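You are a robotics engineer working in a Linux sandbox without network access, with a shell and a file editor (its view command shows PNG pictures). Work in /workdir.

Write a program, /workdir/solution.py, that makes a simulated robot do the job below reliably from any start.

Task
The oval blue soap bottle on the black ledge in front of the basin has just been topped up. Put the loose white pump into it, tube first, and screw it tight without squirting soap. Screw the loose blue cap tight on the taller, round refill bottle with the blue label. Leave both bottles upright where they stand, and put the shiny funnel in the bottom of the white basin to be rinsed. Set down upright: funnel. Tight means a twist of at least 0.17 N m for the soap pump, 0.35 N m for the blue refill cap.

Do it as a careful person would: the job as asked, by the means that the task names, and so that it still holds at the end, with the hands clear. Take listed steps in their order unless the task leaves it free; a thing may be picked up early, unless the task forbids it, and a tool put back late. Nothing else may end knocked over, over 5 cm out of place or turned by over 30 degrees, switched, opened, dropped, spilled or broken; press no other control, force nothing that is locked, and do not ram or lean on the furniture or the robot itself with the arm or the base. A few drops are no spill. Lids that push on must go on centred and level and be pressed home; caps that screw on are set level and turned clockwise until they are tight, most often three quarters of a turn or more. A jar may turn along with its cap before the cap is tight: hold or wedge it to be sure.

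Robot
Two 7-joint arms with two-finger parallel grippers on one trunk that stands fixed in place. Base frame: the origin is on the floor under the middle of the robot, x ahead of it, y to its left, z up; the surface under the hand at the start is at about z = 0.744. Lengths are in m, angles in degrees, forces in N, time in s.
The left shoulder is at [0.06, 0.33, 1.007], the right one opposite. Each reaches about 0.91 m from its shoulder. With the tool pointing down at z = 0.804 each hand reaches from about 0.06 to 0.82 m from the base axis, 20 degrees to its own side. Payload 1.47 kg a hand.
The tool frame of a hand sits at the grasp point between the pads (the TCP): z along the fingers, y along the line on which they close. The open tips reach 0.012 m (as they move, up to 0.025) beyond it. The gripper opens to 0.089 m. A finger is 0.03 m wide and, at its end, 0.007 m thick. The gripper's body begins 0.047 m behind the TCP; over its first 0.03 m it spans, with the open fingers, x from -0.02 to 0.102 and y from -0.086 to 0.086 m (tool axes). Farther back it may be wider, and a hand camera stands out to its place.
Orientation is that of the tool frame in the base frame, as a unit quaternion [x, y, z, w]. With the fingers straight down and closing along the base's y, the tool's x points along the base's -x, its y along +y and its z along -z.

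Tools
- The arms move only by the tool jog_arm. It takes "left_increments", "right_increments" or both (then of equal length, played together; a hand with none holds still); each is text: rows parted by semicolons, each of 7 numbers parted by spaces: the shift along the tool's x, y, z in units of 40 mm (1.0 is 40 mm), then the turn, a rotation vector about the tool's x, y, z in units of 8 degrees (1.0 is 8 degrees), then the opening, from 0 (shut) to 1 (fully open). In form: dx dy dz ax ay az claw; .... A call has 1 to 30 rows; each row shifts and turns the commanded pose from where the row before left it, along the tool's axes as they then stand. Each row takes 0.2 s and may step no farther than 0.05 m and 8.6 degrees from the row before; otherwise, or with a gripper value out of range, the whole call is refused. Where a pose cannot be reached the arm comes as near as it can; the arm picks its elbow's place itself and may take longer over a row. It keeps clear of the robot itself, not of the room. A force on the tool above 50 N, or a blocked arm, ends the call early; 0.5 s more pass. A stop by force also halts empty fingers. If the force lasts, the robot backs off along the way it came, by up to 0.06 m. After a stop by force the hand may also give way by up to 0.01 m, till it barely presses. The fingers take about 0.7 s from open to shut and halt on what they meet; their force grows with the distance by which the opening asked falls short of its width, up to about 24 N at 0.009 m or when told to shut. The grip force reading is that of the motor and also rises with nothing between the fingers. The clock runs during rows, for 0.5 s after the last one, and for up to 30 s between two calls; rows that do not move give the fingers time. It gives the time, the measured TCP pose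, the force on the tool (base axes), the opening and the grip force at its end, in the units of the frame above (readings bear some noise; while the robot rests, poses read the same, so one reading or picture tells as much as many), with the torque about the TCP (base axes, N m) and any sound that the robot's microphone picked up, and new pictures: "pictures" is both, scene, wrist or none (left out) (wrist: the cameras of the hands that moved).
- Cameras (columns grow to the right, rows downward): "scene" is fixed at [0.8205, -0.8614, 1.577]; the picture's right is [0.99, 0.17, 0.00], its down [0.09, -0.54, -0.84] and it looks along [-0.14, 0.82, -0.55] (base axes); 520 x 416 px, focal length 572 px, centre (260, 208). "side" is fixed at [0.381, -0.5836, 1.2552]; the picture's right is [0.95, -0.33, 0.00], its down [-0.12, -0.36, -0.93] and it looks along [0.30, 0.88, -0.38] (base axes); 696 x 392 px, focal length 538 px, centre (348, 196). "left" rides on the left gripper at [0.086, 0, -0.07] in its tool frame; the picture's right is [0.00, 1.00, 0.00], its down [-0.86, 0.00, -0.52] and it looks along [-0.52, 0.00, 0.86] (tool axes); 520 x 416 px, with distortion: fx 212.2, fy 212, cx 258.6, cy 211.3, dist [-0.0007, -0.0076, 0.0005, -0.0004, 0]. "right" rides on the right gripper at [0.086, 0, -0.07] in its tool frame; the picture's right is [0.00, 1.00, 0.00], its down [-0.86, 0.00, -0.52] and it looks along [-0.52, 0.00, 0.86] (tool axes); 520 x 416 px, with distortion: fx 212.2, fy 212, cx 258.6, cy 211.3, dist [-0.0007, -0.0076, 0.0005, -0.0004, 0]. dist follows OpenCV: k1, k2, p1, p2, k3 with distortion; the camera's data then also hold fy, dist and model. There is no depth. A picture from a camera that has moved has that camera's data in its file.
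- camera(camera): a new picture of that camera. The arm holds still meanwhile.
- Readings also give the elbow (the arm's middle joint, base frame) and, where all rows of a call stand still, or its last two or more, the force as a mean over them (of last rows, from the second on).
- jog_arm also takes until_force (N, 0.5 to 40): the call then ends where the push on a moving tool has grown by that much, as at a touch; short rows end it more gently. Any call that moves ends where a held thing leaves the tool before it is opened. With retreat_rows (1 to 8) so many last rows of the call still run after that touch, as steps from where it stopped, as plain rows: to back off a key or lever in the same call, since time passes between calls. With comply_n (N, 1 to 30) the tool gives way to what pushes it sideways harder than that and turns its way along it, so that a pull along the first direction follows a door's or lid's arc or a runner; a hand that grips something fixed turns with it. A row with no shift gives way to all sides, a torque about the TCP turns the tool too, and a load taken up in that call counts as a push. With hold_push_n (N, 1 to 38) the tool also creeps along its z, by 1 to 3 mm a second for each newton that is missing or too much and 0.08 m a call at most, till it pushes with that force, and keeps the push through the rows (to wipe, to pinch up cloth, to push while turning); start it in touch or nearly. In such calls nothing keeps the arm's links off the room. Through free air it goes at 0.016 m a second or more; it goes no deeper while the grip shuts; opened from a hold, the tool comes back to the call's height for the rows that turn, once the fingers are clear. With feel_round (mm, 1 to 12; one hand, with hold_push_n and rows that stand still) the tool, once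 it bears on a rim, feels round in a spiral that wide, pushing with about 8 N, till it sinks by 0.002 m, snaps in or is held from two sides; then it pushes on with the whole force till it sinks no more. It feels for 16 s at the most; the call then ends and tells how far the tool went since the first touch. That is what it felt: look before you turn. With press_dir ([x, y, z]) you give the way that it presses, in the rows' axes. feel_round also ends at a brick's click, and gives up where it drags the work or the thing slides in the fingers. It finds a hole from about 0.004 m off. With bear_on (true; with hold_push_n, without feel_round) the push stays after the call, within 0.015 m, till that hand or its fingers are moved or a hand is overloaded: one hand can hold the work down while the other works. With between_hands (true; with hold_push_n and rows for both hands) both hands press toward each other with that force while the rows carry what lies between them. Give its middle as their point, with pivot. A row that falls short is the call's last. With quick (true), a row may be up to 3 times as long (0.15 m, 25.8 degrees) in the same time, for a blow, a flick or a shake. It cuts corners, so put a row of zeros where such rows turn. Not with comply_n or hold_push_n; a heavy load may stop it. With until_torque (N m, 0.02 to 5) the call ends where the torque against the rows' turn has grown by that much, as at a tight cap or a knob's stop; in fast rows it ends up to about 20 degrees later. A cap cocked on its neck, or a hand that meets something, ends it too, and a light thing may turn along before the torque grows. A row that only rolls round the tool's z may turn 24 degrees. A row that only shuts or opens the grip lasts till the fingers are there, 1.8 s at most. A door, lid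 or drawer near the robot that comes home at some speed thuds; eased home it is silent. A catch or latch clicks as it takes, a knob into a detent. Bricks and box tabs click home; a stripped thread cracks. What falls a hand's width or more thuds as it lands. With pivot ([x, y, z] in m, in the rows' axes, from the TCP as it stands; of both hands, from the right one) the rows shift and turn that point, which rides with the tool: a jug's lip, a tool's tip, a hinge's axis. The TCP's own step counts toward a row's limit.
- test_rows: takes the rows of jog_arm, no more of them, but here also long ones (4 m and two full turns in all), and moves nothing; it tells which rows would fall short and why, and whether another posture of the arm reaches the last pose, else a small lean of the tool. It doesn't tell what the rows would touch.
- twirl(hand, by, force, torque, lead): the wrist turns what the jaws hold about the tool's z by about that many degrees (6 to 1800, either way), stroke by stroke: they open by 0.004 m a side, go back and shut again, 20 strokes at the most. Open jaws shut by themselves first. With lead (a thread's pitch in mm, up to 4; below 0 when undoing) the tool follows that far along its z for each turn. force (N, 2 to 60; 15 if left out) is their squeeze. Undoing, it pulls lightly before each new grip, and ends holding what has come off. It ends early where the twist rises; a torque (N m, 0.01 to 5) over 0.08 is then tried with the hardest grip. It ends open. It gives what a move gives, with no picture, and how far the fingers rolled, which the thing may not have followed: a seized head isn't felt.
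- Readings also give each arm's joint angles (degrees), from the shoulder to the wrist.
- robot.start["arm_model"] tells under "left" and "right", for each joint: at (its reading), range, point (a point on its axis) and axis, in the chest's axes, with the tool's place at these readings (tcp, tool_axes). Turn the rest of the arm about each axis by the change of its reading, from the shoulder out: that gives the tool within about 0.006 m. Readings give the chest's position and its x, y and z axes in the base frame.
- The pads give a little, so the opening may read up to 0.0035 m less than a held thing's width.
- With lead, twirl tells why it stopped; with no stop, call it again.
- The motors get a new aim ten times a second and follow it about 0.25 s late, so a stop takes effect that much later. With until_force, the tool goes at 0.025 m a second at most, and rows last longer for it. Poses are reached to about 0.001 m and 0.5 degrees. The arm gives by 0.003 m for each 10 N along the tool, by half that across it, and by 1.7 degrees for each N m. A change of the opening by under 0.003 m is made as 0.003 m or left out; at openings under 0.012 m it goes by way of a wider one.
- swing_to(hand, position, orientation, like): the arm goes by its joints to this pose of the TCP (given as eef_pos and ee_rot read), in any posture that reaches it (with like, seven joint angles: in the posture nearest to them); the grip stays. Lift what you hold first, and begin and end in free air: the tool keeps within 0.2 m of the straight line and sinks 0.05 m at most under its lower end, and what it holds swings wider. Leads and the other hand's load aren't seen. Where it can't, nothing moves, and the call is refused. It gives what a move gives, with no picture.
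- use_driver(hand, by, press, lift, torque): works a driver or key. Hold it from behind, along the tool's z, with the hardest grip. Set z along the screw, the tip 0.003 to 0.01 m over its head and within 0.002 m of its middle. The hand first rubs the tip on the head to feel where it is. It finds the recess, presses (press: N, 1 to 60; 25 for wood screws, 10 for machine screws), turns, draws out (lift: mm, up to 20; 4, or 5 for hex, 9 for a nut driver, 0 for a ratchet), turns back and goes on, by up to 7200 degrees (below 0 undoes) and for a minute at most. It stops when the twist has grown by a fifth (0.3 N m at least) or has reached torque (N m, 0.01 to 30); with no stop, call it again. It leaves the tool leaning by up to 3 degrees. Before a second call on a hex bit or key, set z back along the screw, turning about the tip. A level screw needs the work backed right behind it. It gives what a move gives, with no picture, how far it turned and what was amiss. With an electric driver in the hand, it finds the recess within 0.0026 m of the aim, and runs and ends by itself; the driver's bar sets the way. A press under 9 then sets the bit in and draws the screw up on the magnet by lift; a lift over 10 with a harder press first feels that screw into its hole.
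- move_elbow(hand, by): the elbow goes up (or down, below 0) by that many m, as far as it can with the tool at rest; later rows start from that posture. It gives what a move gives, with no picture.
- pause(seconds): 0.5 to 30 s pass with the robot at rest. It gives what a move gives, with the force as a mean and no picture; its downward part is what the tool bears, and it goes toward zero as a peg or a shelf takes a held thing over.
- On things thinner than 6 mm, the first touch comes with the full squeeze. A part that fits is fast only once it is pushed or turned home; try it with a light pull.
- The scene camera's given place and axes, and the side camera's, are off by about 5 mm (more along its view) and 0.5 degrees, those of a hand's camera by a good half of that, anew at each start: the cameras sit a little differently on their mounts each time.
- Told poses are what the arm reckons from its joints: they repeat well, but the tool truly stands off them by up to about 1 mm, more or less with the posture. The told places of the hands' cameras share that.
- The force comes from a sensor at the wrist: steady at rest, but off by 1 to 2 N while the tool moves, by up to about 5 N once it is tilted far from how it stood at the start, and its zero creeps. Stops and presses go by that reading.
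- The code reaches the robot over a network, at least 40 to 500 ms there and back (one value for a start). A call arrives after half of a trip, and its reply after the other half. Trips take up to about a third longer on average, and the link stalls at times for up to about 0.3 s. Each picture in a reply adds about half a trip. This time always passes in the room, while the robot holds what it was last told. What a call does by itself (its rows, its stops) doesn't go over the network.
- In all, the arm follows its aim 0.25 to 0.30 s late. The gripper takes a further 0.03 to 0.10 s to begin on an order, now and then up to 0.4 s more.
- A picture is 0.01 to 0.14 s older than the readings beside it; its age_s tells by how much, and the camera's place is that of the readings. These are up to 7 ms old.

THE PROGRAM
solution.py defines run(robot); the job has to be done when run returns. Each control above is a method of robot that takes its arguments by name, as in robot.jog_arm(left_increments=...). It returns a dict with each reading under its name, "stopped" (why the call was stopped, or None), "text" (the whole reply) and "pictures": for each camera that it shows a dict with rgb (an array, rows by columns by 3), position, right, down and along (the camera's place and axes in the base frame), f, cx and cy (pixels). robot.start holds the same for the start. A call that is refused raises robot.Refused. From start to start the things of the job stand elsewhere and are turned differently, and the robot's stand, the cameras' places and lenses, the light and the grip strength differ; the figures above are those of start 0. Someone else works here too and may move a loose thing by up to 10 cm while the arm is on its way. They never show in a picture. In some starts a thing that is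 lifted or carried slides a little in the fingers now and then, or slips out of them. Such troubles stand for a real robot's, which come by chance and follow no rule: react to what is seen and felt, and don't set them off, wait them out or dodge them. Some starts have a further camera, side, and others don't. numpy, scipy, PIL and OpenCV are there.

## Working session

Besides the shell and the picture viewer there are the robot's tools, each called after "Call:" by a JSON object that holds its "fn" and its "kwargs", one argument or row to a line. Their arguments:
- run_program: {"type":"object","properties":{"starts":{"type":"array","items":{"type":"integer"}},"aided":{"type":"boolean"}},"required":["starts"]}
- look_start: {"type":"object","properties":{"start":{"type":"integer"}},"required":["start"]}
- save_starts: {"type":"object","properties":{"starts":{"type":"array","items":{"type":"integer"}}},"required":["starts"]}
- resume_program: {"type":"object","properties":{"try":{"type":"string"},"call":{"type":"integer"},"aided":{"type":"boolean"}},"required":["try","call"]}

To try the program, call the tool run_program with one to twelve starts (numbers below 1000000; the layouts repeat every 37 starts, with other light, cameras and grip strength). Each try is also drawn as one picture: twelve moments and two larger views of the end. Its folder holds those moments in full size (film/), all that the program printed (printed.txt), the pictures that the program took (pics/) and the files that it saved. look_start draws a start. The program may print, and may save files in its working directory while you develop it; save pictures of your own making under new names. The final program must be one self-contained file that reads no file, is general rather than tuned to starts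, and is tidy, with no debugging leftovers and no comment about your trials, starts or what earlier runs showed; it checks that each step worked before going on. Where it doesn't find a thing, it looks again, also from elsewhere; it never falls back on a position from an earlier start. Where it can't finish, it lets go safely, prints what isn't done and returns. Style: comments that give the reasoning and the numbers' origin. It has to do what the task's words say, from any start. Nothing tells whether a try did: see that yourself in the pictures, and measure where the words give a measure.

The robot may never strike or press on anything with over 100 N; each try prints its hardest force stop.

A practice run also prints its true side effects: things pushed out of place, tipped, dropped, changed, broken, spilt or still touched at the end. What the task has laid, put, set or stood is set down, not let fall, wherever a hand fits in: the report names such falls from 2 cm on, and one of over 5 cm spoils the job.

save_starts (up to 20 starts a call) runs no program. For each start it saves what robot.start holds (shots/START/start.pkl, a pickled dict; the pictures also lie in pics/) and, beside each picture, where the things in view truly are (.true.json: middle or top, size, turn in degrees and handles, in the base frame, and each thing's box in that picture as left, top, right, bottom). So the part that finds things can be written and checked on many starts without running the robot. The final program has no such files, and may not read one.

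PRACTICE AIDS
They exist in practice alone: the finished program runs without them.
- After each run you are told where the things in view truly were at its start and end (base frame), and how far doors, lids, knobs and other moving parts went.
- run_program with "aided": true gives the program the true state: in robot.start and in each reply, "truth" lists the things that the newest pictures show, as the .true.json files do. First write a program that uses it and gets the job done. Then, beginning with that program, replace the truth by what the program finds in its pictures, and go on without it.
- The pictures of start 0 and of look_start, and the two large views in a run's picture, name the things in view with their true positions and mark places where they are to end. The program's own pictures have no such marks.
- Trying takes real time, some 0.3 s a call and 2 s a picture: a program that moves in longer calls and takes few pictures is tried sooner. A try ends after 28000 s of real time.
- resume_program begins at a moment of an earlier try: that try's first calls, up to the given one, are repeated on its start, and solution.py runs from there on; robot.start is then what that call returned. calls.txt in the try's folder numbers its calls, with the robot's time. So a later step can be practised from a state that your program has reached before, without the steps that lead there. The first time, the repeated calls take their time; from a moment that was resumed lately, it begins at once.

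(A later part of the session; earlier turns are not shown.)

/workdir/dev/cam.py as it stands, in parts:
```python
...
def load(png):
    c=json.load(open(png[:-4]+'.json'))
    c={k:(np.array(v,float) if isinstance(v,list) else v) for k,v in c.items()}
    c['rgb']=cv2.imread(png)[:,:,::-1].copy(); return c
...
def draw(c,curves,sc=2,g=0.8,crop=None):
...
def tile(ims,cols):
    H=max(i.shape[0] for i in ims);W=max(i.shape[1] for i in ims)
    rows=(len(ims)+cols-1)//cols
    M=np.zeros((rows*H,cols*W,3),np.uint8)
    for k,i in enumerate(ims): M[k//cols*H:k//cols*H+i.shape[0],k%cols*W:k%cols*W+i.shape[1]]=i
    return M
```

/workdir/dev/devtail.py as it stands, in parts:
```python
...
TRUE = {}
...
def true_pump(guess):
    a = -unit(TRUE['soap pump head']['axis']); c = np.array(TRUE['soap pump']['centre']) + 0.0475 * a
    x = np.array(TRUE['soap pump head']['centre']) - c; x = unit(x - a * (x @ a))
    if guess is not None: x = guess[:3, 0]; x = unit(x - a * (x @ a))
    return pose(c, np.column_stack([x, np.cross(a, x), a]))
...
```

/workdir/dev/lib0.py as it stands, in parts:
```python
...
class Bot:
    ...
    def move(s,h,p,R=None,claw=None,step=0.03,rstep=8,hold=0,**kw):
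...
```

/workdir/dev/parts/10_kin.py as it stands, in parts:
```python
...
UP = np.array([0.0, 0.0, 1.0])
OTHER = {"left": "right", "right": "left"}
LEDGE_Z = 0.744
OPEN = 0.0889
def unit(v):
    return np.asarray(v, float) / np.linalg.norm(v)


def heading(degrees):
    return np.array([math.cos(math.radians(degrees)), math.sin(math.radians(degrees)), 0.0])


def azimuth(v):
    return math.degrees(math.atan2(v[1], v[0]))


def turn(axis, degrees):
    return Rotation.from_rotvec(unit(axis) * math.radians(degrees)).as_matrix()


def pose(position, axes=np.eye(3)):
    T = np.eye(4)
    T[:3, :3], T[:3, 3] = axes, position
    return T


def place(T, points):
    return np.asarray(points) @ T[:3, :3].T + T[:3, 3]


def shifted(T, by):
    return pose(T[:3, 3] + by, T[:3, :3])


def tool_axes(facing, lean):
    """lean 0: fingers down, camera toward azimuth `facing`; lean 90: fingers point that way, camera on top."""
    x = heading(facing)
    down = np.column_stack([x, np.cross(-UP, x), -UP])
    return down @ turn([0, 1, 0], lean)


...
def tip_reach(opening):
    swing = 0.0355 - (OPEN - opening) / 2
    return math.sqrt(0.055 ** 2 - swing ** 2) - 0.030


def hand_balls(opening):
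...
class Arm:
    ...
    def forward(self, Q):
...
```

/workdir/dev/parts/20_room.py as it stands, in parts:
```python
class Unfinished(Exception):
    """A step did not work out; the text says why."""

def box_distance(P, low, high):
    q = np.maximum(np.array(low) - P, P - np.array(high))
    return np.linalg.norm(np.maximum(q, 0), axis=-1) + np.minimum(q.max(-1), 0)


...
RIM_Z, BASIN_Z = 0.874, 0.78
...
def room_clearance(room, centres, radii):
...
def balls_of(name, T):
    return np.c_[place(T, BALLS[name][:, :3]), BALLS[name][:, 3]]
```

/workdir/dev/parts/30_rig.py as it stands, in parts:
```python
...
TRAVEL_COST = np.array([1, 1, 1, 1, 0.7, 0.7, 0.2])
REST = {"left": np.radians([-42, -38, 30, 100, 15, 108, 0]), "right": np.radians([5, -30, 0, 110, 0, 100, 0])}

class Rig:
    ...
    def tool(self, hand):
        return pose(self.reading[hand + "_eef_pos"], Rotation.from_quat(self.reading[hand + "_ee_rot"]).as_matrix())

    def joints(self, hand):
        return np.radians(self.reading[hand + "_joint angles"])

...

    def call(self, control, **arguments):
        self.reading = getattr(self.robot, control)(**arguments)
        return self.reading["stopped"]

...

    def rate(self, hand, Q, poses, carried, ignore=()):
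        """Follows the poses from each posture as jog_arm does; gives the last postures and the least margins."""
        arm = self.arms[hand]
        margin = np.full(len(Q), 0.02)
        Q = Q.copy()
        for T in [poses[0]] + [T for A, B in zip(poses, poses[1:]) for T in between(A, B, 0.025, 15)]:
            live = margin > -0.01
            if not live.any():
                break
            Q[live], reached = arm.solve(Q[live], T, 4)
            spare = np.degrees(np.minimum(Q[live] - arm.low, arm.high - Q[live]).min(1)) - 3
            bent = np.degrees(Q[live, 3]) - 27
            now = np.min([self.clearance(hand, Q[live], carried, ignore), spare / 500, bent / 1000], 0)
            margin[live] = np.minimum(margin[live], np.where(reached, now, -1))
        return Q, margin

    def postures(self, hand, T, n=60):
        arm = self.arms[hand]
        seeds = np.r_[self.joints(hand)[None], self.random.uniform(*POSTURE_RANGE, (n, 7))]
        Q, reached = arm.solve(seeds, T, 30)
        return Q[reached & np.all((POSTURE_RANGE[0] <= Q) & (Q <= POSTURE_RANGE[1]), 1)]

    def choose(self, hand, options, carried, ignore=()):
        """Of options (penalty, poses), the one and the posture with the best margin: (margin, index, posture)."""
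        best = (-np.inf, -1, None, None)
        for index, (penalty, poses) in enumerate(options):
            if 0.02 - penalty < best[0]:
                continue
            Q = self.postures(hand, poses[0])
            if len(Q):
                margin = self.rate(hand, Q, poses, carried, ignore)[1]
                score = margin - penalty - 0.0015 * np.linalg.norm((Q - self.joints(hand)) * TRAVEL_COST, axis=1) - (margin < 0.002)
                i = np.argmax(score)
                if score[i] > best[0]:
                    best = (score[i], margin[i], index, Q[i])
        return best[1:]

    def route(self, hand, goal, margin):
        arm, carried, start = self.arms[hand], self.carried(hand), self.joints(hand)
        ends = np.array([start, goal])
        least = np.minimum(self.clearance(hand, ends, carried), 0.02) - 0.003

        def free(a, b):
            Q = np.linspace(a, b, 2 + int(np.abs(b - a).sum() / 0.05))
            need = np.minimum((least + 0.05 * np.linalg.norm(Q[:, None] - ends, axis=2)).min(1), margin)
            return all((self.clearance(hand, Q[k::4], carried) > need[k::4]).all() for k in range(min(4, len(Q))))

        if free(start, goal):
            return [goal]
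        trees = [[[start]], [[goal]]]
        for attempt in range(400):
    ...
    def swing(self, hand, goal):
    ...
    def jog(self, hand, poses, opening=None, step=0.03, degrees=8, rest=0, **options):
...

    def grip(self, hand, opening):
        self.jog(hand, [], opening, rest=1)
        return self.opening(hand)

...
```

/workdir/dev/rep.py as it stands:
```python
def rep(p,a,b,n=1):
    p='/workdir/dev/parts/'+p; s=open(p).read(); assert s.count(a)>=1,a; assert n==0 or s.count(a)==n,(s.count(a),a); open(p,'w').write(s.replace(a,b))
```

```bash
cd /workdir
python3 - <<'E'
import sys; sys.path.insert(0,'/workdir/dev')
from rep import rep
rep('10_kin.py','''def tool_axes(''','''def backed(T, by):
    return shifted(T, -by * T[:3, 2])


def about(centre, degrees):
    R = turn(UP, degrees)
    return pose(centre - R @ centre, R)


def tool_axes(''')
rep('20_room.py','''def box_distance(''','''class Dropped(Unfinished):
    """The thing in the hand has left it."""


def box_distance(''')
s=open('/workdir/dev/parts/30_rig.py').read()
a=s.index('    def call(self'); b=s.index('    def rate(self')
s=s[:a]+'''    def twist(self, hand):
        return self.reading[hand + "_wrist_torque"][2]

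    def call(self, control, **arguments):
        self.reading = getattr(self.robot, control)(**arguments)
        for hand, held in self.held.items():
            if held and self.claw[hand] == 0 and self.opening(hand) < 0.5 * WIDTH[held[0]]:
                self.held[hand] = None
                del self.things[held[0]]
                raise Dropped("the %s slipped out of the fingers" % held[0])
        return self.reading["stopped"]

    def holding(self, hand):
        return self.tool(hand) @ self.held[hand][1]

    def carried(self, hand, opening=None, held=None):
        balls = hand_balls(self.opening(hand) if opening is None else opening)
        held = held or self.held[hand]
        return np.r_[balls, balls_of(*held)] if held else balls

    def gaps(self, hand, centres, radii, ignore):
        other = OTHER[hand]
        near, sizes = self.arms[other].balls(self.joints(other)[None], self.carried(other))
        in_hand = [held[0] for held in self.held.values() if held]
        near = np.vstack([np.c_[near[0], sizes]] + [balls_of(name, T) for name, T in self.things.items()
                                                    if name not in ignore and name not in in_hand])
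        gaps = (cdist(centres.reshape(-1, 3), near[:, :3]) - near[:, 3]).min(1).reshape(len(centres), -1) - radii
        return np.minimum(gaps, room_clearance(self.room, centres, radii))

    def clearance(self, hand, Q, carried, ignore=()):
        centres, radii = self.arms[hand].balls(Q, carried)
        own = np.linalg.norm(centres[:, 14:, None] - centres[:, None, :9], axis=3) - radii[14:, None] - radii[:9]
        return np.minimum(self.gaps(hand, centres, radii, ignore).min(1), own.min((1, 2)) - 0.06)

'''+s[b:]
a=s.index('    def choose(self'); b=s.index('    def route(self')
s=s[:a]+'''    def choose(self, hand, options, carried, ignore=()):
        """Of options (penalty, poses), the one and the posture with the best margin: (margin, index, posture)."""
        bounds = []
        for penalty, poses in options:
            centres = np.array([place(T, carried[:, :3]) for T in poses])
            bounds.append(min(0.02, self.gaps(hand, centres, carried[:, 3], ignore).min()))
        best = (-np.inf, -1, None, None)
        for index in sorted(range(len(options)), key=lambda i: options[i][0] - bounds[i]):
            penalty, poses = options[index]
            if bounds[index] < LEAST_GAP or bounds[index] - penalty < best[0] + 0.004:
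                continue
            Q = self.postures(hand, poses[0])
            if len(Q):
                margin = self.rate(hand, Q, poses, carried, ignore)[1]
                travel = np.linalg.norm((Q - self.joints(hand)) * TRAVEL_COST, axis=1)
                score = margin - penalty - 0.002 * travel - (margin < LEAST_GAP)
                i = np.argmax(score)
                if score[i] > best[0]:
                    best = (score[i], margin[i], index, Q[i])
        return best[1:]

'''+s[b:]
s=s.replace('''        least = np.minimum(self.clearance(hand, ends, carried), 0.02) - 0.003
''','''        least = np.minimum(self.clearance(hand, ends, carried), 0.02) - 0.003
        lowest = arm.forward(ends)[0][:, 2].min() - 0.02
''').replace('''            return all((self.clearance(hand, Q[k::4]''','''            return arm.forward(Q)[0][:, 2].min() > lowest and all((self.clearance(hand, Q[k::4]''')
a=s.index('    def grip(self')
s=s[:a]+'''    def move(self, hand, poses, opening=None, **options):
        stopped = self.jog(hand, poses, opening, **options)
        if stopped:
            raise Unfinished("the %s arm was %s" % (hand, stopped))

    def settle(self, hand, T):
        for attempt in range(3):
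            self.move(hand, [T], step=0.015)
            if np.linalg.norm(self.tool(hand)[:3, 3] - T[:3, 3]) < 0.0007:
                return

    def grip(self, hand, opening):
        self.move(hand, [], opening, rest=1)
        return self.opening(hand)

    def go(self, hand, options, opening=None, ignore=()):
        """Brings the hand to the first pose of the best option, in a posture fit for the rest; gives its poses."""
        carried, now = self.carried(hand, opening), self.carried(hand)
        margin, index, q = self.choose(hand, options, carried, ignore)
        if margin < LEAST_GAP:
            raise Unfinished("the %s hand has no room there" % hand)
        poses = options[index][1]
        if opening is not None and opening < self.opening(hand):
            self.grip(hand, opening)
            now = carried
        start, goal = self.tool(hand), poses[0]
        need = min(0.015, self.clearance(hand, np.array([self.joints(hand), q]), now).min() - 0.003)
        top = max(start[2, 3], goal[2, 3], 0.98)
        for vias in ([], [backed(start, 0.04), backed(goal, 0.04)], [shifted(T, (top - T[2, 3]) * UP) for T in (start, goal)]):
            Q, on_the_way = self.rate(hand, self.joints(hand)[None], [start] + vias + [goal], now)
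            if on_the_way[0] > need and self.rate(hand, Q, poses, carried, ignore)[1][0] > 0.7 * margin:
                self.move(hand, vias + [goal])
                break
        else:
            self.swing(hand, q)
        self.move(hand, [goal], opening)
        return poses

    def lift(self, hand, height, ignore=()):
        balls, poses = self.carried(hand), [self.tool(hand)]
        nudges = np.array([(x, y, a) for x in (0, -1, 1) for y in (0, -1, 1) for a in (0, -1, 1)])
        while poses[-1][2, 3] < poses[0][2, 3] + height:
            rise = 0.003 if len(poses) < 4 else 0.01
            tries = [shifted(about(poses[-1][:3, 3], 1.5 * a) @ poses[-1], [0.003 * x, 0.003 * y, rise]) for x, y, a in nudges]
            gaps = self.gaps(hand, np.array([place(T, balls[:, :3]) for T in tries]), balls[:, 3], ignore)
            cost = np.sum(np.maximum(0, 0.012 - gaps) ** 3, 1) + 3e-8 * np.abs(nudges).sum(1)
            poses.append(tries[np.argmin(cost)])
        self.move(hand, poses[1:])

    def picture(self, camera):
        return self.robot.camera(camera=camera)["pictures"][camera]
'''
s=s.replace('REST = {','LEAST_GAP = 0.003\nWIDTH = {"pump": 0.0285, "cap": 0.033, "funnel": 0.008, "soap": 0.079, "refill": 0.0645}\nREST = {')
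open('/workdir/dev/parts/30_rig.py','w').write(s)
E
cat > dev/parts/50_steps.py <<'E'


MOUTH_Z = {"soap": 0.866, "refill": 0.916}
SEAT_Z = {"pump": 0.8645, "cap": 0.9055}
TIGHT = {"pump": 0.17, "cap": 0.35}
PITCH = 0.003
TUBE_TIP = np.array([-0.006, 0, -0.1095])


def overview(rig, hand, y, lean=40):
    options = [(abs(facing) * 1e-4 + 0.1 * up, [rig.room @ pose([-0.36, y, 1.02 + up], tool_axes(facing, lean))])
               for facing in (0, -20, 20, -40, 40) for up in (0, 0.05)]
    rig.go(hand, options)
    return rig.picture(hand)


def survey(rig):
    views = []
    for hand, y in (("left", 0.06), ("right", -0.13)):
        rig.grip(hand, 0.03)
        calibrate(rig, hand, overview(rig, hand, y, 85))
        views.append(overview(rig, hand, y))
        if hand == "left":
            rig.swing(hand, REST[hand])
    for name in ("soap", "refill", "pump", "cap", "funnel"):
        if not seek(rig, name, views):
            search(rig, "right", name)


def search(rig, hand, name):
    for y in (0.05, -0.12) if hand == "left" else (-0.12, 0.02, -0.3):
        if seek(rig, name, [overview(rig, hand, y)]):
            return
    raise Unfinished("the %s is nowhere to be seen" % name)


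def collar_grips(P):
    """Ways to pinch the lying pump's collar: (penalty, tool pose)."""
    x = unit(P[:3, 2] * [1, 1, 0])
    grips = []
    for roll in (0, 10, -10, 15, -15, 20, -20, 25, -25):
        for lean in (0, -5, 5, -10, 10):
            R = turn(x, roll) @ tool_axes(azimuth(x), lean)
            corners = np.array([(a, b, 0) for a in (-0.015, 0.015) for b in (-0.025, 0.025)]) @ R.T
            centre = P[:3, 3] + 0.005 * x
            depth = min(0.011, (centre[2] + corners[:, 2].min() - LEDGE_Z - 0.0007) / -R[2, 2])
            if depth > 0.003:
                grips.append((1.2 * (0.011 - depth), pose(centre + (depth - tip_reach(0.032)) * R[:, 2], R)))
    return grips


def side_grip(foot, facing, lean, width):
    """A pinch on something round and upright, with the fingers' lowest corner level with `foot`."""
    R = tool_axes(facing, lean)
    return pose(foot + 0.015 * (lean - 45) / 45 * heading(facing) + R @ [0.015, 0, -tip_reach(width)], R)


def round_grips(T, height, leans, width):
    return [(0.0, side_grip(T[:3, 3] + height * UP, facing, lean, width)) for lean in leans for facing in range(-180, 180, 15)]


def take(rig, hand, name, grips, opening, lift):
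    for attempt in range(5):
        if name not in rig.things:
            search(rig, hand, name)
        planned = rig.things[name]
        options = [(penalty, [before, G]) for penalty, G in grips(planned) for before in (backed(G, 0.06), shifted(backed(G, 0.03), 0.05 * UP))]
        before, G = rig.go(hand, options, opening, [name])
        for approach in (pose(0.3 * before[:3, 3] + 0.7 * G[:3, 3], G[:3, :3]), G):
            if not seek(rig, name, [rig.picture(hand)], near=True):
                break
            change = rig.things[name] @ np.linalg.inv(planned)
            if np.abs(change @ G - G)[:3].max(0) @ [0.03, 0.03, 0, 1] > 0.012:
                break
            if rig.jog(hand, [change @ approach], step=0.005, until_force=5):
                break
        else:
            if abs(rig.grip(hand, 0) - WIDTH[name]) < 0.003:
                rig.held[hand] = (name, np.linalg.inv(rig.tool(hand)) @ rig.things[name])
                check_held(rig, hand)
                rig.lift(hand, lift)
                check_held(rig, hand)
                return
        rig.grip(hand, opening)
        rig.move(hand, [before])
    raise Unfinished("the %s could not be gripped" % name)


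def upright(rig, hand, centre, facing=None):
    """The tool pose at which the held thing stands upright with its origin at `centre`."""
    T, R = rig.tool(hand), rig.held[hand][1][:3, :3]
    level = Rotation.align_vectors([UP], [T[:3, :3] @ R[:, 2]])[0].as_matrix() @ T[:3, :3]
    if facing is not None:
        level = turn(UP, facing + 90 - azimuth(-level[:, 1] * -1 if False else -level[:, 1])) @ level
    return pose(centre - level @ rig.held[hand][1][:3, 3], level)


def release(rig, hand, opening, back):
    if rig.held[hand]:
        rig.things[rig.held[hand][0]] = rig.holding(hand)
    rig.held[hand] = None
    rig.grip(hand, opening)
    rig.move(hand, [backed(rig.tool(hand), back)])


def axis_of(rig, bottle, z):
    return np.r_[rig.things[bottle][:2, 3], z]


def insert_pump(rig):
    hand = "right"
    take(rig, hand, "pump", collar_grips, 0.037, 0.14)
    above = MOUTH_Z["soap"] + 0.125
    options = [(abs(facing - 10) * 1e-4, [upright(rig, hand, axis_of(rig, "soap", z), facing) for z in (above, SEAT_Z["pump"])])
               for facing in range(-10, 70, 10)]
    rig.go(hand, options, ignore=["soap"])
    for attempt in range(5):
        view = check_held(rig, hand)
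        if not seek(rig, "soap", [view], near=True):
            raise Unfinished("the soap bottle is not under the pump")
        T = upright(rig, hand, axis_of(rig, "soap", above - 0.008))
        T = shifted(T, (axis_of(rig, "soap", 0) - place(T @ rig.held[hand][1], TUBE_TIP)) * [1, 1, 0])
        if np.linalg.norm(T[:3, 3] - rig.tool(hand)[:3, 3]) < 0.002:
            break
        rig.settle(hand, T)
    rig.move(hand, [shifted(T, -0.025 * UP)], step=0.005)
    for z in (0.055, 0.018):
        seek(rig, "soap", [check_held(rig, hand)], near=True)
        rig.settle(hand, upright(rig, hand, axis_of(rig, "soap", MOUTH_Z["soap"] + z)))
    seek(rig, "soap", [check_held(rig, hand)], near=True)
    rig.settle(hand, upright(rig, hand, axis_of(rig, "soap", MOUTH_Z["soap"] + 0.014)))
    rig.jog(hand, [shifted(rig.tool(hand), -0.022 * UP)], step=0.0015, until_force=3)
    release(rig, hand, 0.045, 0.06)


def hold(rig, bottle, top):
    hand = "right"
    for attempt in range(4):
        planned = rig.things[bottle]
        if bottle == "soap":
            square = (azimuth(planned[:3, 1]) + 90) % 180 - 90
            ways = [(square + skew, z, lean) for skew in (0, 5, -5) for z in (0.783, 0.792) for lean in (90, 83)]
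            penalties = [abs(facing - square) * 8e-4 + (z - 0.783) * 0.3 + (90 - lean) * 5e-4 for facing, z, lean in ways]
        else:
            ways = [(facing, z, lean) for facing in range(0, 100, 15) for z in (0.83,) for lean in (90, 83)]
            penalties = [abs(facing - 60) * 1e-4 + (90 - lean) * 5e-4 for facing, z, lean in ways]
        grips = [backed(pose(axis_of(rig, bottle, z), tool_axes(facing, lean)), 0.005) for facing, z, lean in ways]
        before, G = rig.go(hand, [(penalty, [backed(G, 0.06), G]) for penalty, G in zip(penalties, grips)], OPEN, [bottle, top])
        if not seek(rig, bottle, [rig.picture(hand)], near=True):
            search(rig, hand, bottle)
            continue
        change = rig.things[bottle] @ np.linalg.inv(planned)
        if np.abs(change @ G - G)[:3].max(0) @ [0.03, 0.03, 0, 1] > 0.012:
            continue
        rig.settle(hand, change @ before)
        if not rig.jog(hand, [change @ G], step=0.005, until_force=5) and abs(rig.grip(hand, 0) - WIDTH[bottle]) < 0.005:
            seek(rig, bottle, [rig.picture(hand)], near=True)
            return
        release(rig, hand, OPEN, 0.06)
    raise Unfinished("the %s bottle could not be held" % bottle)


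def seat(rig, hand, top, bottle):
    """Lowers the held top over the neck."""
    for attempt in range(4):
        rig.settle(hand, upright(rig, hand, axis_of(rig, bottle, SEAT_Z[top] + 0.014)))
        rig.jog(hand, [shifted(rig.tool(hand), -0.018 * UP)], step=0.0015, until_force=3)
        if rig.holding(hand)[2, 3] > SEAT_Z[top] + 0.003:
            rig.jog(hand, [], rest=2, hold_push_n=8, feel_round=4, press_dir=list(-rig.tool(hand)[2, :3]))
        rig.picture("right")
        if rig.holding(hand)[2, 3] < SEAT_Z[top] + 0.003:
            return
        rig.move(hand, [shifted(rig.tool(hand), 0.004 * UP)])
    raise Unfinished("the %s does not go over the neck" % top)


def free_turn(rig, hand, centre, sense, opening, ignore):
    """How many degrees the hand can turn about the upright through `centre`."""
    Q, T, carried = rig.joints(hand)[None], rig.tool(hand), hand_balls(opening)
    for degrees in range(0, 300, 10):
        Q, margin = rig.rate(hand, Q, [about(centre, sense * (degrees + 10)) @ T], carried, ignore)
        if margin[0] < 0.005:
            return degrees
    return 300


def stroke(rig, hand, top, centre, limit, zero):
    """Turns the gripped top clockwise by up to `limit` degrees; gives the degrees turned and the twist it bears."""
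    start, turned, twists = rig.tool(hand), 0, []
    while turned < limit - 2:
        snug = len(twists) > 0 and (len(twists) < 3 or max(twists[-3:]) > 0.08)
        if not snug:
            twists = []
        marks = np.arange(turned, min(limit, turned + (3 if snug else 120)), 5)[1:]
        poses = [shifted(about(centre, -a) @ start, -PITCH * a / 360 * UP) for a in [*marks, min(limit, turned + (3 if snug else 120))]]
        before = azimuth(rig.tool(hand)[:3, 1])
        stopped = rig.jog(hand, poses, rest=2, **({} if snug else {"until_torque": 0.12}))
        turned += (before - azimuth(rig.tool(hand)[:3, 1]) + 90) % 360 - 90
        twist = rig.twist(hand) - zero
        if snug or stopped or twist > 0.1:
            twists.append(twist)
        if len(twists) > 1 and min(twists[-2:]) > 1.35 * TIGHT[top] or len(twists) > 18:
            break
    return turned, np.median(twists[-3:]) if twists else 0.0


def screw(rig, hand, top, bottle):
    ignore, opening, total = [top, bottle], WIDTH[top] + 0.01, 0
    centre = rig.holding(hand)[:3, 3]
    rig.things[top], rig.held[hand] = rig.holding(hand), None
    zero = 0.0
    for attempt in range(14):
        turned, twist = stroke(rig, hand, top, centre, free_turn(rig, hand, centre, -1, opening, ignore), zero)
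        total += turned
        rig.things[top] = shifted(about(centre, -turned) @ rig.things[top], -PITCH * turned / 360 * UP)
        print("stroke", turned, total, twist); rig.picture("right")
        rig.grip(hand, opening)
        if twist > 1.15 * TIGHT[top]:
            rig.move(hand, [shifted(rig.tool(hand), 0.07 * UP)])
            return
        back = free_turn(rig, hand, centre, 1, opening, ignore)
        up = 0.055 * UP * (top == "pump")
        if top == "pump":
            back = 180
        T = rig.tool(hand)
        rig.move(hand, [shifted(about(centre, a) @ T, up) for a in np.linspace(0, back, 1 + math.ceil(back / 8))])
        rig.settle(hand, about(centre, back) @ T)
        zero = rig.twist(hand)
        if abs(rig.grip(hand, 0) - WIDTH[top]) > 0.003:
            raise Unfinished("the %s is not between the fingers" % top)
    raise Unfinished("the %s does not get tight" % top)


def strokes(G, centre, degrees, rise):
    return [shifted(G, rise * UP), G] + [about(centre, -a) @ G for a in np.linspace(0, degrees, 1 + math.ceil(degrees / 20))[1:]]


def close_soap(rig):
    insert_pump(rig)
    hold(rig, "soap", "pump")
    hand, P = "left", rig.things["pump"]
    options = []
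    for facing in azimuth(P[:3, 0]) + np.array([0, 180]):
        G = side_grip(axis_of(rig, "soap", P[2, 3] - 0.006), facing, 0, WIDTH["pump"])
        options += [((180 - degrees) * 1e-4, strokes(G, G[:3, 3], degrees, 0.07)) for degrees in (180, 90)]
    rig.go(hand, options, 0.038, ["pump", "soap"])
    check_seated(rig, "pump", "soap", [rig.picture(hand), rig.picture("right")])
    P = rig.things["pump"]
    G = side_grip(P[:3, 3] - 0.006 * UP, azimuth(rig.tool(hand)[:3, 0]), 0, WIDTH["pump"])
    rig.settle(hand, G)
    if abs(rig.grip(hand, 0) - WIDTH["pump"]) > 0.003:
        raise Unfinished("the pump's collar is not between the fingers")
    rig.held[hand] = ("pump", np.linalg.inv(rig.tool(hand)) @ P)
    if P[2, 3] > SEAT_Z["pump"] + 0.003:
        seat(rig, hand, "pump", "soap")
    screw(rig, hand, "pump", "soap")
    release(rig, "right", OPEN, 0.07)


def close_refill(rig):
    hold(rig, "refill", "cap")
    hand, ignore = "left", ["cap", "refill"]
    centre = axis_of(rig, "refill", SEAT_Z["cap"])
    facings = range(-180, 180, 15)
    for lean in (0, 20, 35, 50):
        degrees = 150 if lean == 0 else 70
        options = [(0, strokes(side_grip(centre + 0.002 * UP, facing, lean, WIDTH["cap"]), centre, degrees, 0.04)) for facing in facings]
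        if rig.choose(hand, options, hand_balls(0.043), ignore)[0] > 0.009:
            break
    print("lean", lean)
    take(rig, hand, "cap", lambda T: round_grips(T, 0.002, [lean], WIDTH["cap"]), 0.045, 0.04)
    rig.go(hand, [(0, strokes(upright(rig, hand, centre, facing), centre, degrees, 0.04)) for facing in facings], ignore=ignore)
    seek(rig, "refill", [check_held(rig, hand), rig.picture("right")], near=True)
    seat(rig, hand, "cap", "refill")
    screw(rig, hand, "cap", "refill")
    release(rig, "right", OPEN, 0.07)


def rinse_funnel(rig):
    hand = "left"
    spots = [place(rig.room, [-0.035, y, BASIN_Z]) for y in (0.072, -0.072)]
    facings = range(-90, 91, 15)
    for lean in (30, 40, 50):
        options = [(0, [shifted(G, 0.1 * UP), G, backed(G, 0.05)]) for spot in spots for facing in facings
                   for G in [side_grip(spot + 0.052 * UP, facing, lean, WIDTH["funnel"])]]
        if rig.choose(hand, options, hand_balls(0.03))[0] > 0.012:
            break
    print("lean", lean)
    take(rig, hand, "funnel", lambda T: round_grips(T, 0.052, [lean], WIDTH["funnel"]), 0.03, 0.15)
    options = [(0, [shifted(G, 0.1 * UP), shifted(G, 0.004 * UP)]) for spot in spots for facing in facings for G in [upright(rig, hand, spot, facing)]]
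    G = rig.go(hand, options)[1]
    check_held(rig, hand)
    rig.move(hand, [shifted(G, 0.012 * UP)], step=0.015)
    rig.jog(hand, [shifted(G, -0.015 * UP)], step=0.0015, until_force=2.5)
    rig.picture(hand)
    release(rig, hand, 0.04, 0.06)
    rig.picture(hand)
    rig.lift(hand, 0.06)
    rig.picture(hand)
E
python3 - <<'E'
import sys; sys.path.insert(0,'/workdir/dev')
from rep import rep
rep('50_steps.py','facing + 90 - azimuth(-level[:, 1] * -1 if False else -level[:, 1])','facing - 90 - azimuth(level[:, 1])')
E
cat > dev/stubs.py <<'E'


# ---- truth stand-ins for sight
NAMES=dict(soap='blue soap bottle',refill='soap refill bottle',funnel='funnel',cap='blue refill cap',pump='soap pump')
NOISE=dict(cap=0.0)
def true_pose(rig,name):
    t=TRUE[NAMES[name]]
    if name=='pump':
        g=rig.things.get('pump')
        for h in OTHER:
            if rig.held[h] and rig.held[h][0]=='pump': g=rig.holding(h)
        P=true_pump(None)
        if g is not None and g[:3,0]@P[:3,0]>0.9: P=true_pump(g)
        return P
    hh=dict(soap=.061,refill=.086,funnel=.039,cap=.009)[name]; c=np.array(t['centre'])-hh*UP
    if abs(c[2]-LEDGE_Z)<0.002: c[2]=LEDGE_Z
    R=turn(UP,t['yaw']) if name in('soap','funnel') else np.eye(3)
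    if name=='funnel': c=c-R@[0.0065,0,0]*FUNNEL_OFF; R=np.eye(3)
    return pose(c,R)
FUNNEL_OFF=0
def calibrate(rig,hand,view): pass
def seek(rig,name,views,near=False):
    if NAMES[name] not in TRUE: return False
    rig.things[name]=true_pose(rig,name); return True
def check_held(rig,hand):
    v=rig.picture(hand); name=rig.held[hand][0]; T=true_pose(rig,name)
    if name!='pump': T=pose(T[:3,3],rig.holding(hand)[:3,:3])
    if name=='cap': T=shifted(T,NOISE['cap']*heading(rig.random.uniform(0,360)))
    new=np.linalg.inv(rig.tool(hand))@T; print('   held moved',(new-rig.held[hand][1])[:3,3],TRUE[NAMES[name]].get('tilt')); rig.held[hand]=(name,new); return v
def check_seated(rig,top,bottle,views):
    rig.things[top]=true_pose(rig,top); rig.things[bottle]=true_pose(rig,bottle)
E
cat > dev/exp.sh <<'E'
#!/bin/bash
cd /workdir; cat dev/parts/[0-8]*.py dev/devtail.py $STUBS - > solution.py
E
python3 - <<'E'
import json,glob,numpy as np,sys
sys.path.insert(0,'/workdir/dev'); import cam,cv2
ims=[]
for n in (3,4,8,10,14,16):
    c=cam.load(f'/workdir/shots/{n}/pics/000_left.png'); t=[t for t in json.load(open(f'/workdir/shots/{n}/pics/000_left.true.json'))['things'] if t['name']=='funnel']
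    if not t: continue
    t=t[0]; b=t['box']; a=np.linspace(0,6.28,40); p=np.array(t['centre']); y=np.radians(t['yaw'])
    ims.append(cam.draw(c,[np.c_[p[0]+.0355*np.cos(a),p[1]+.0355*np.sin(a),a*0+.744],p+[0,0,.039],p+[.05*np.cos(y),.05*np.sin(y),-.039]],6,.6,(b[0]-12,b[1]-12,b[2]+12,b[3]+12)))
cv2.imwrite('/tmp/m.png',cam.tile(ims,6))
E
```

```text
(no output)
```

View /tmp/m.png

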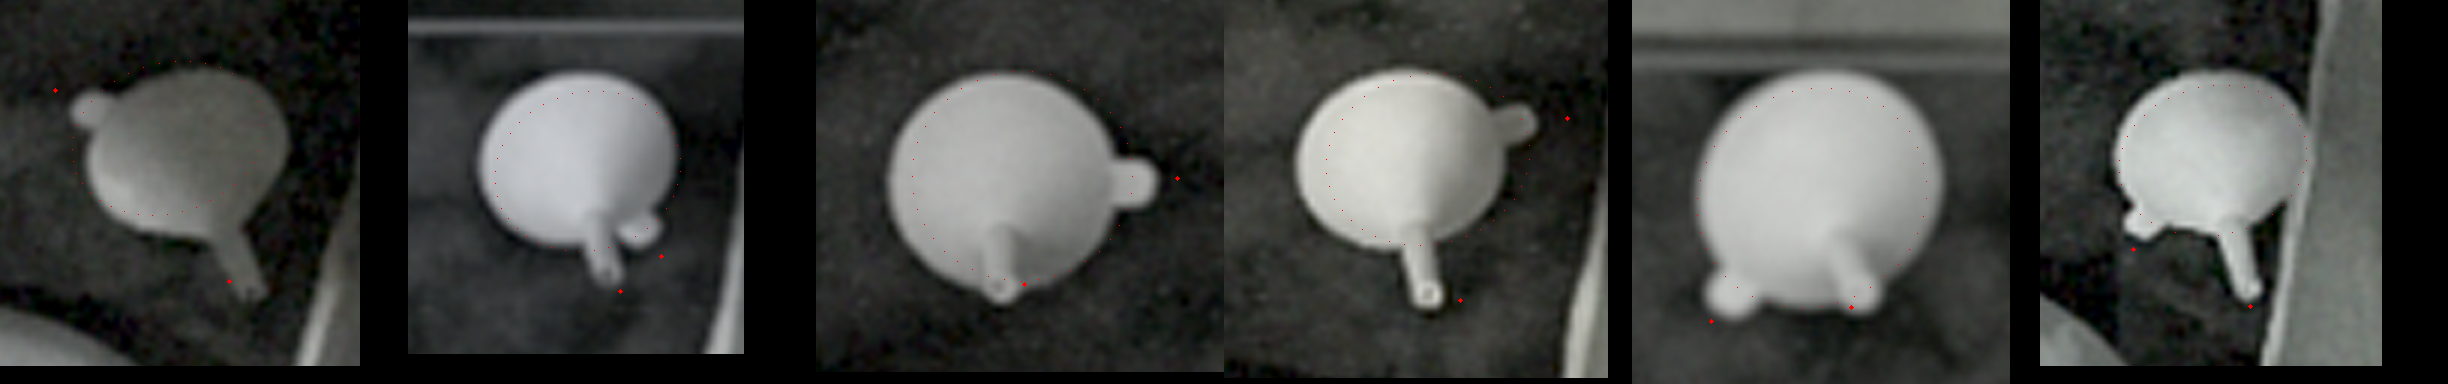

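```bash
cd /workdir; ls; ls dev dev/parts runs; wc -l dev/parts/* dev/*.py
```

```text
dev
pics
runs
shots
solution.py
start0
dev:
cam.py
devtail.py
exp.sh
lib0.py
mont.py
off.py
parts
rep.py
short.sh
stubs.py
summ.py

dev/parts:
10_kin.py
20_room.py
30_rig.py
50_steps.py

runs:
002_start4
003_start4
004_start4
005_start4
006_start4
007_start4
008_start4
009_start4
010_start4
011_start4
012_start4
013_start4
014_start4
015_start4
016_start4
017_start4
018_start4
019_start4
020_start4
  131 dev/parts/10_kin.py
   60 dev/parts/20_room.py
  238 dev/parts/30_rig.py
  299 dev/parts/50_steps.py
   42 dev/cam.py
   56 dev/devtail.py
   41 dev/lib0.py
   19 dev/mont.py
   53 dev/off.py
    2 dev/rep.py
   31 dev/stubs.py
    9 dev/summ.py
  981 total
```

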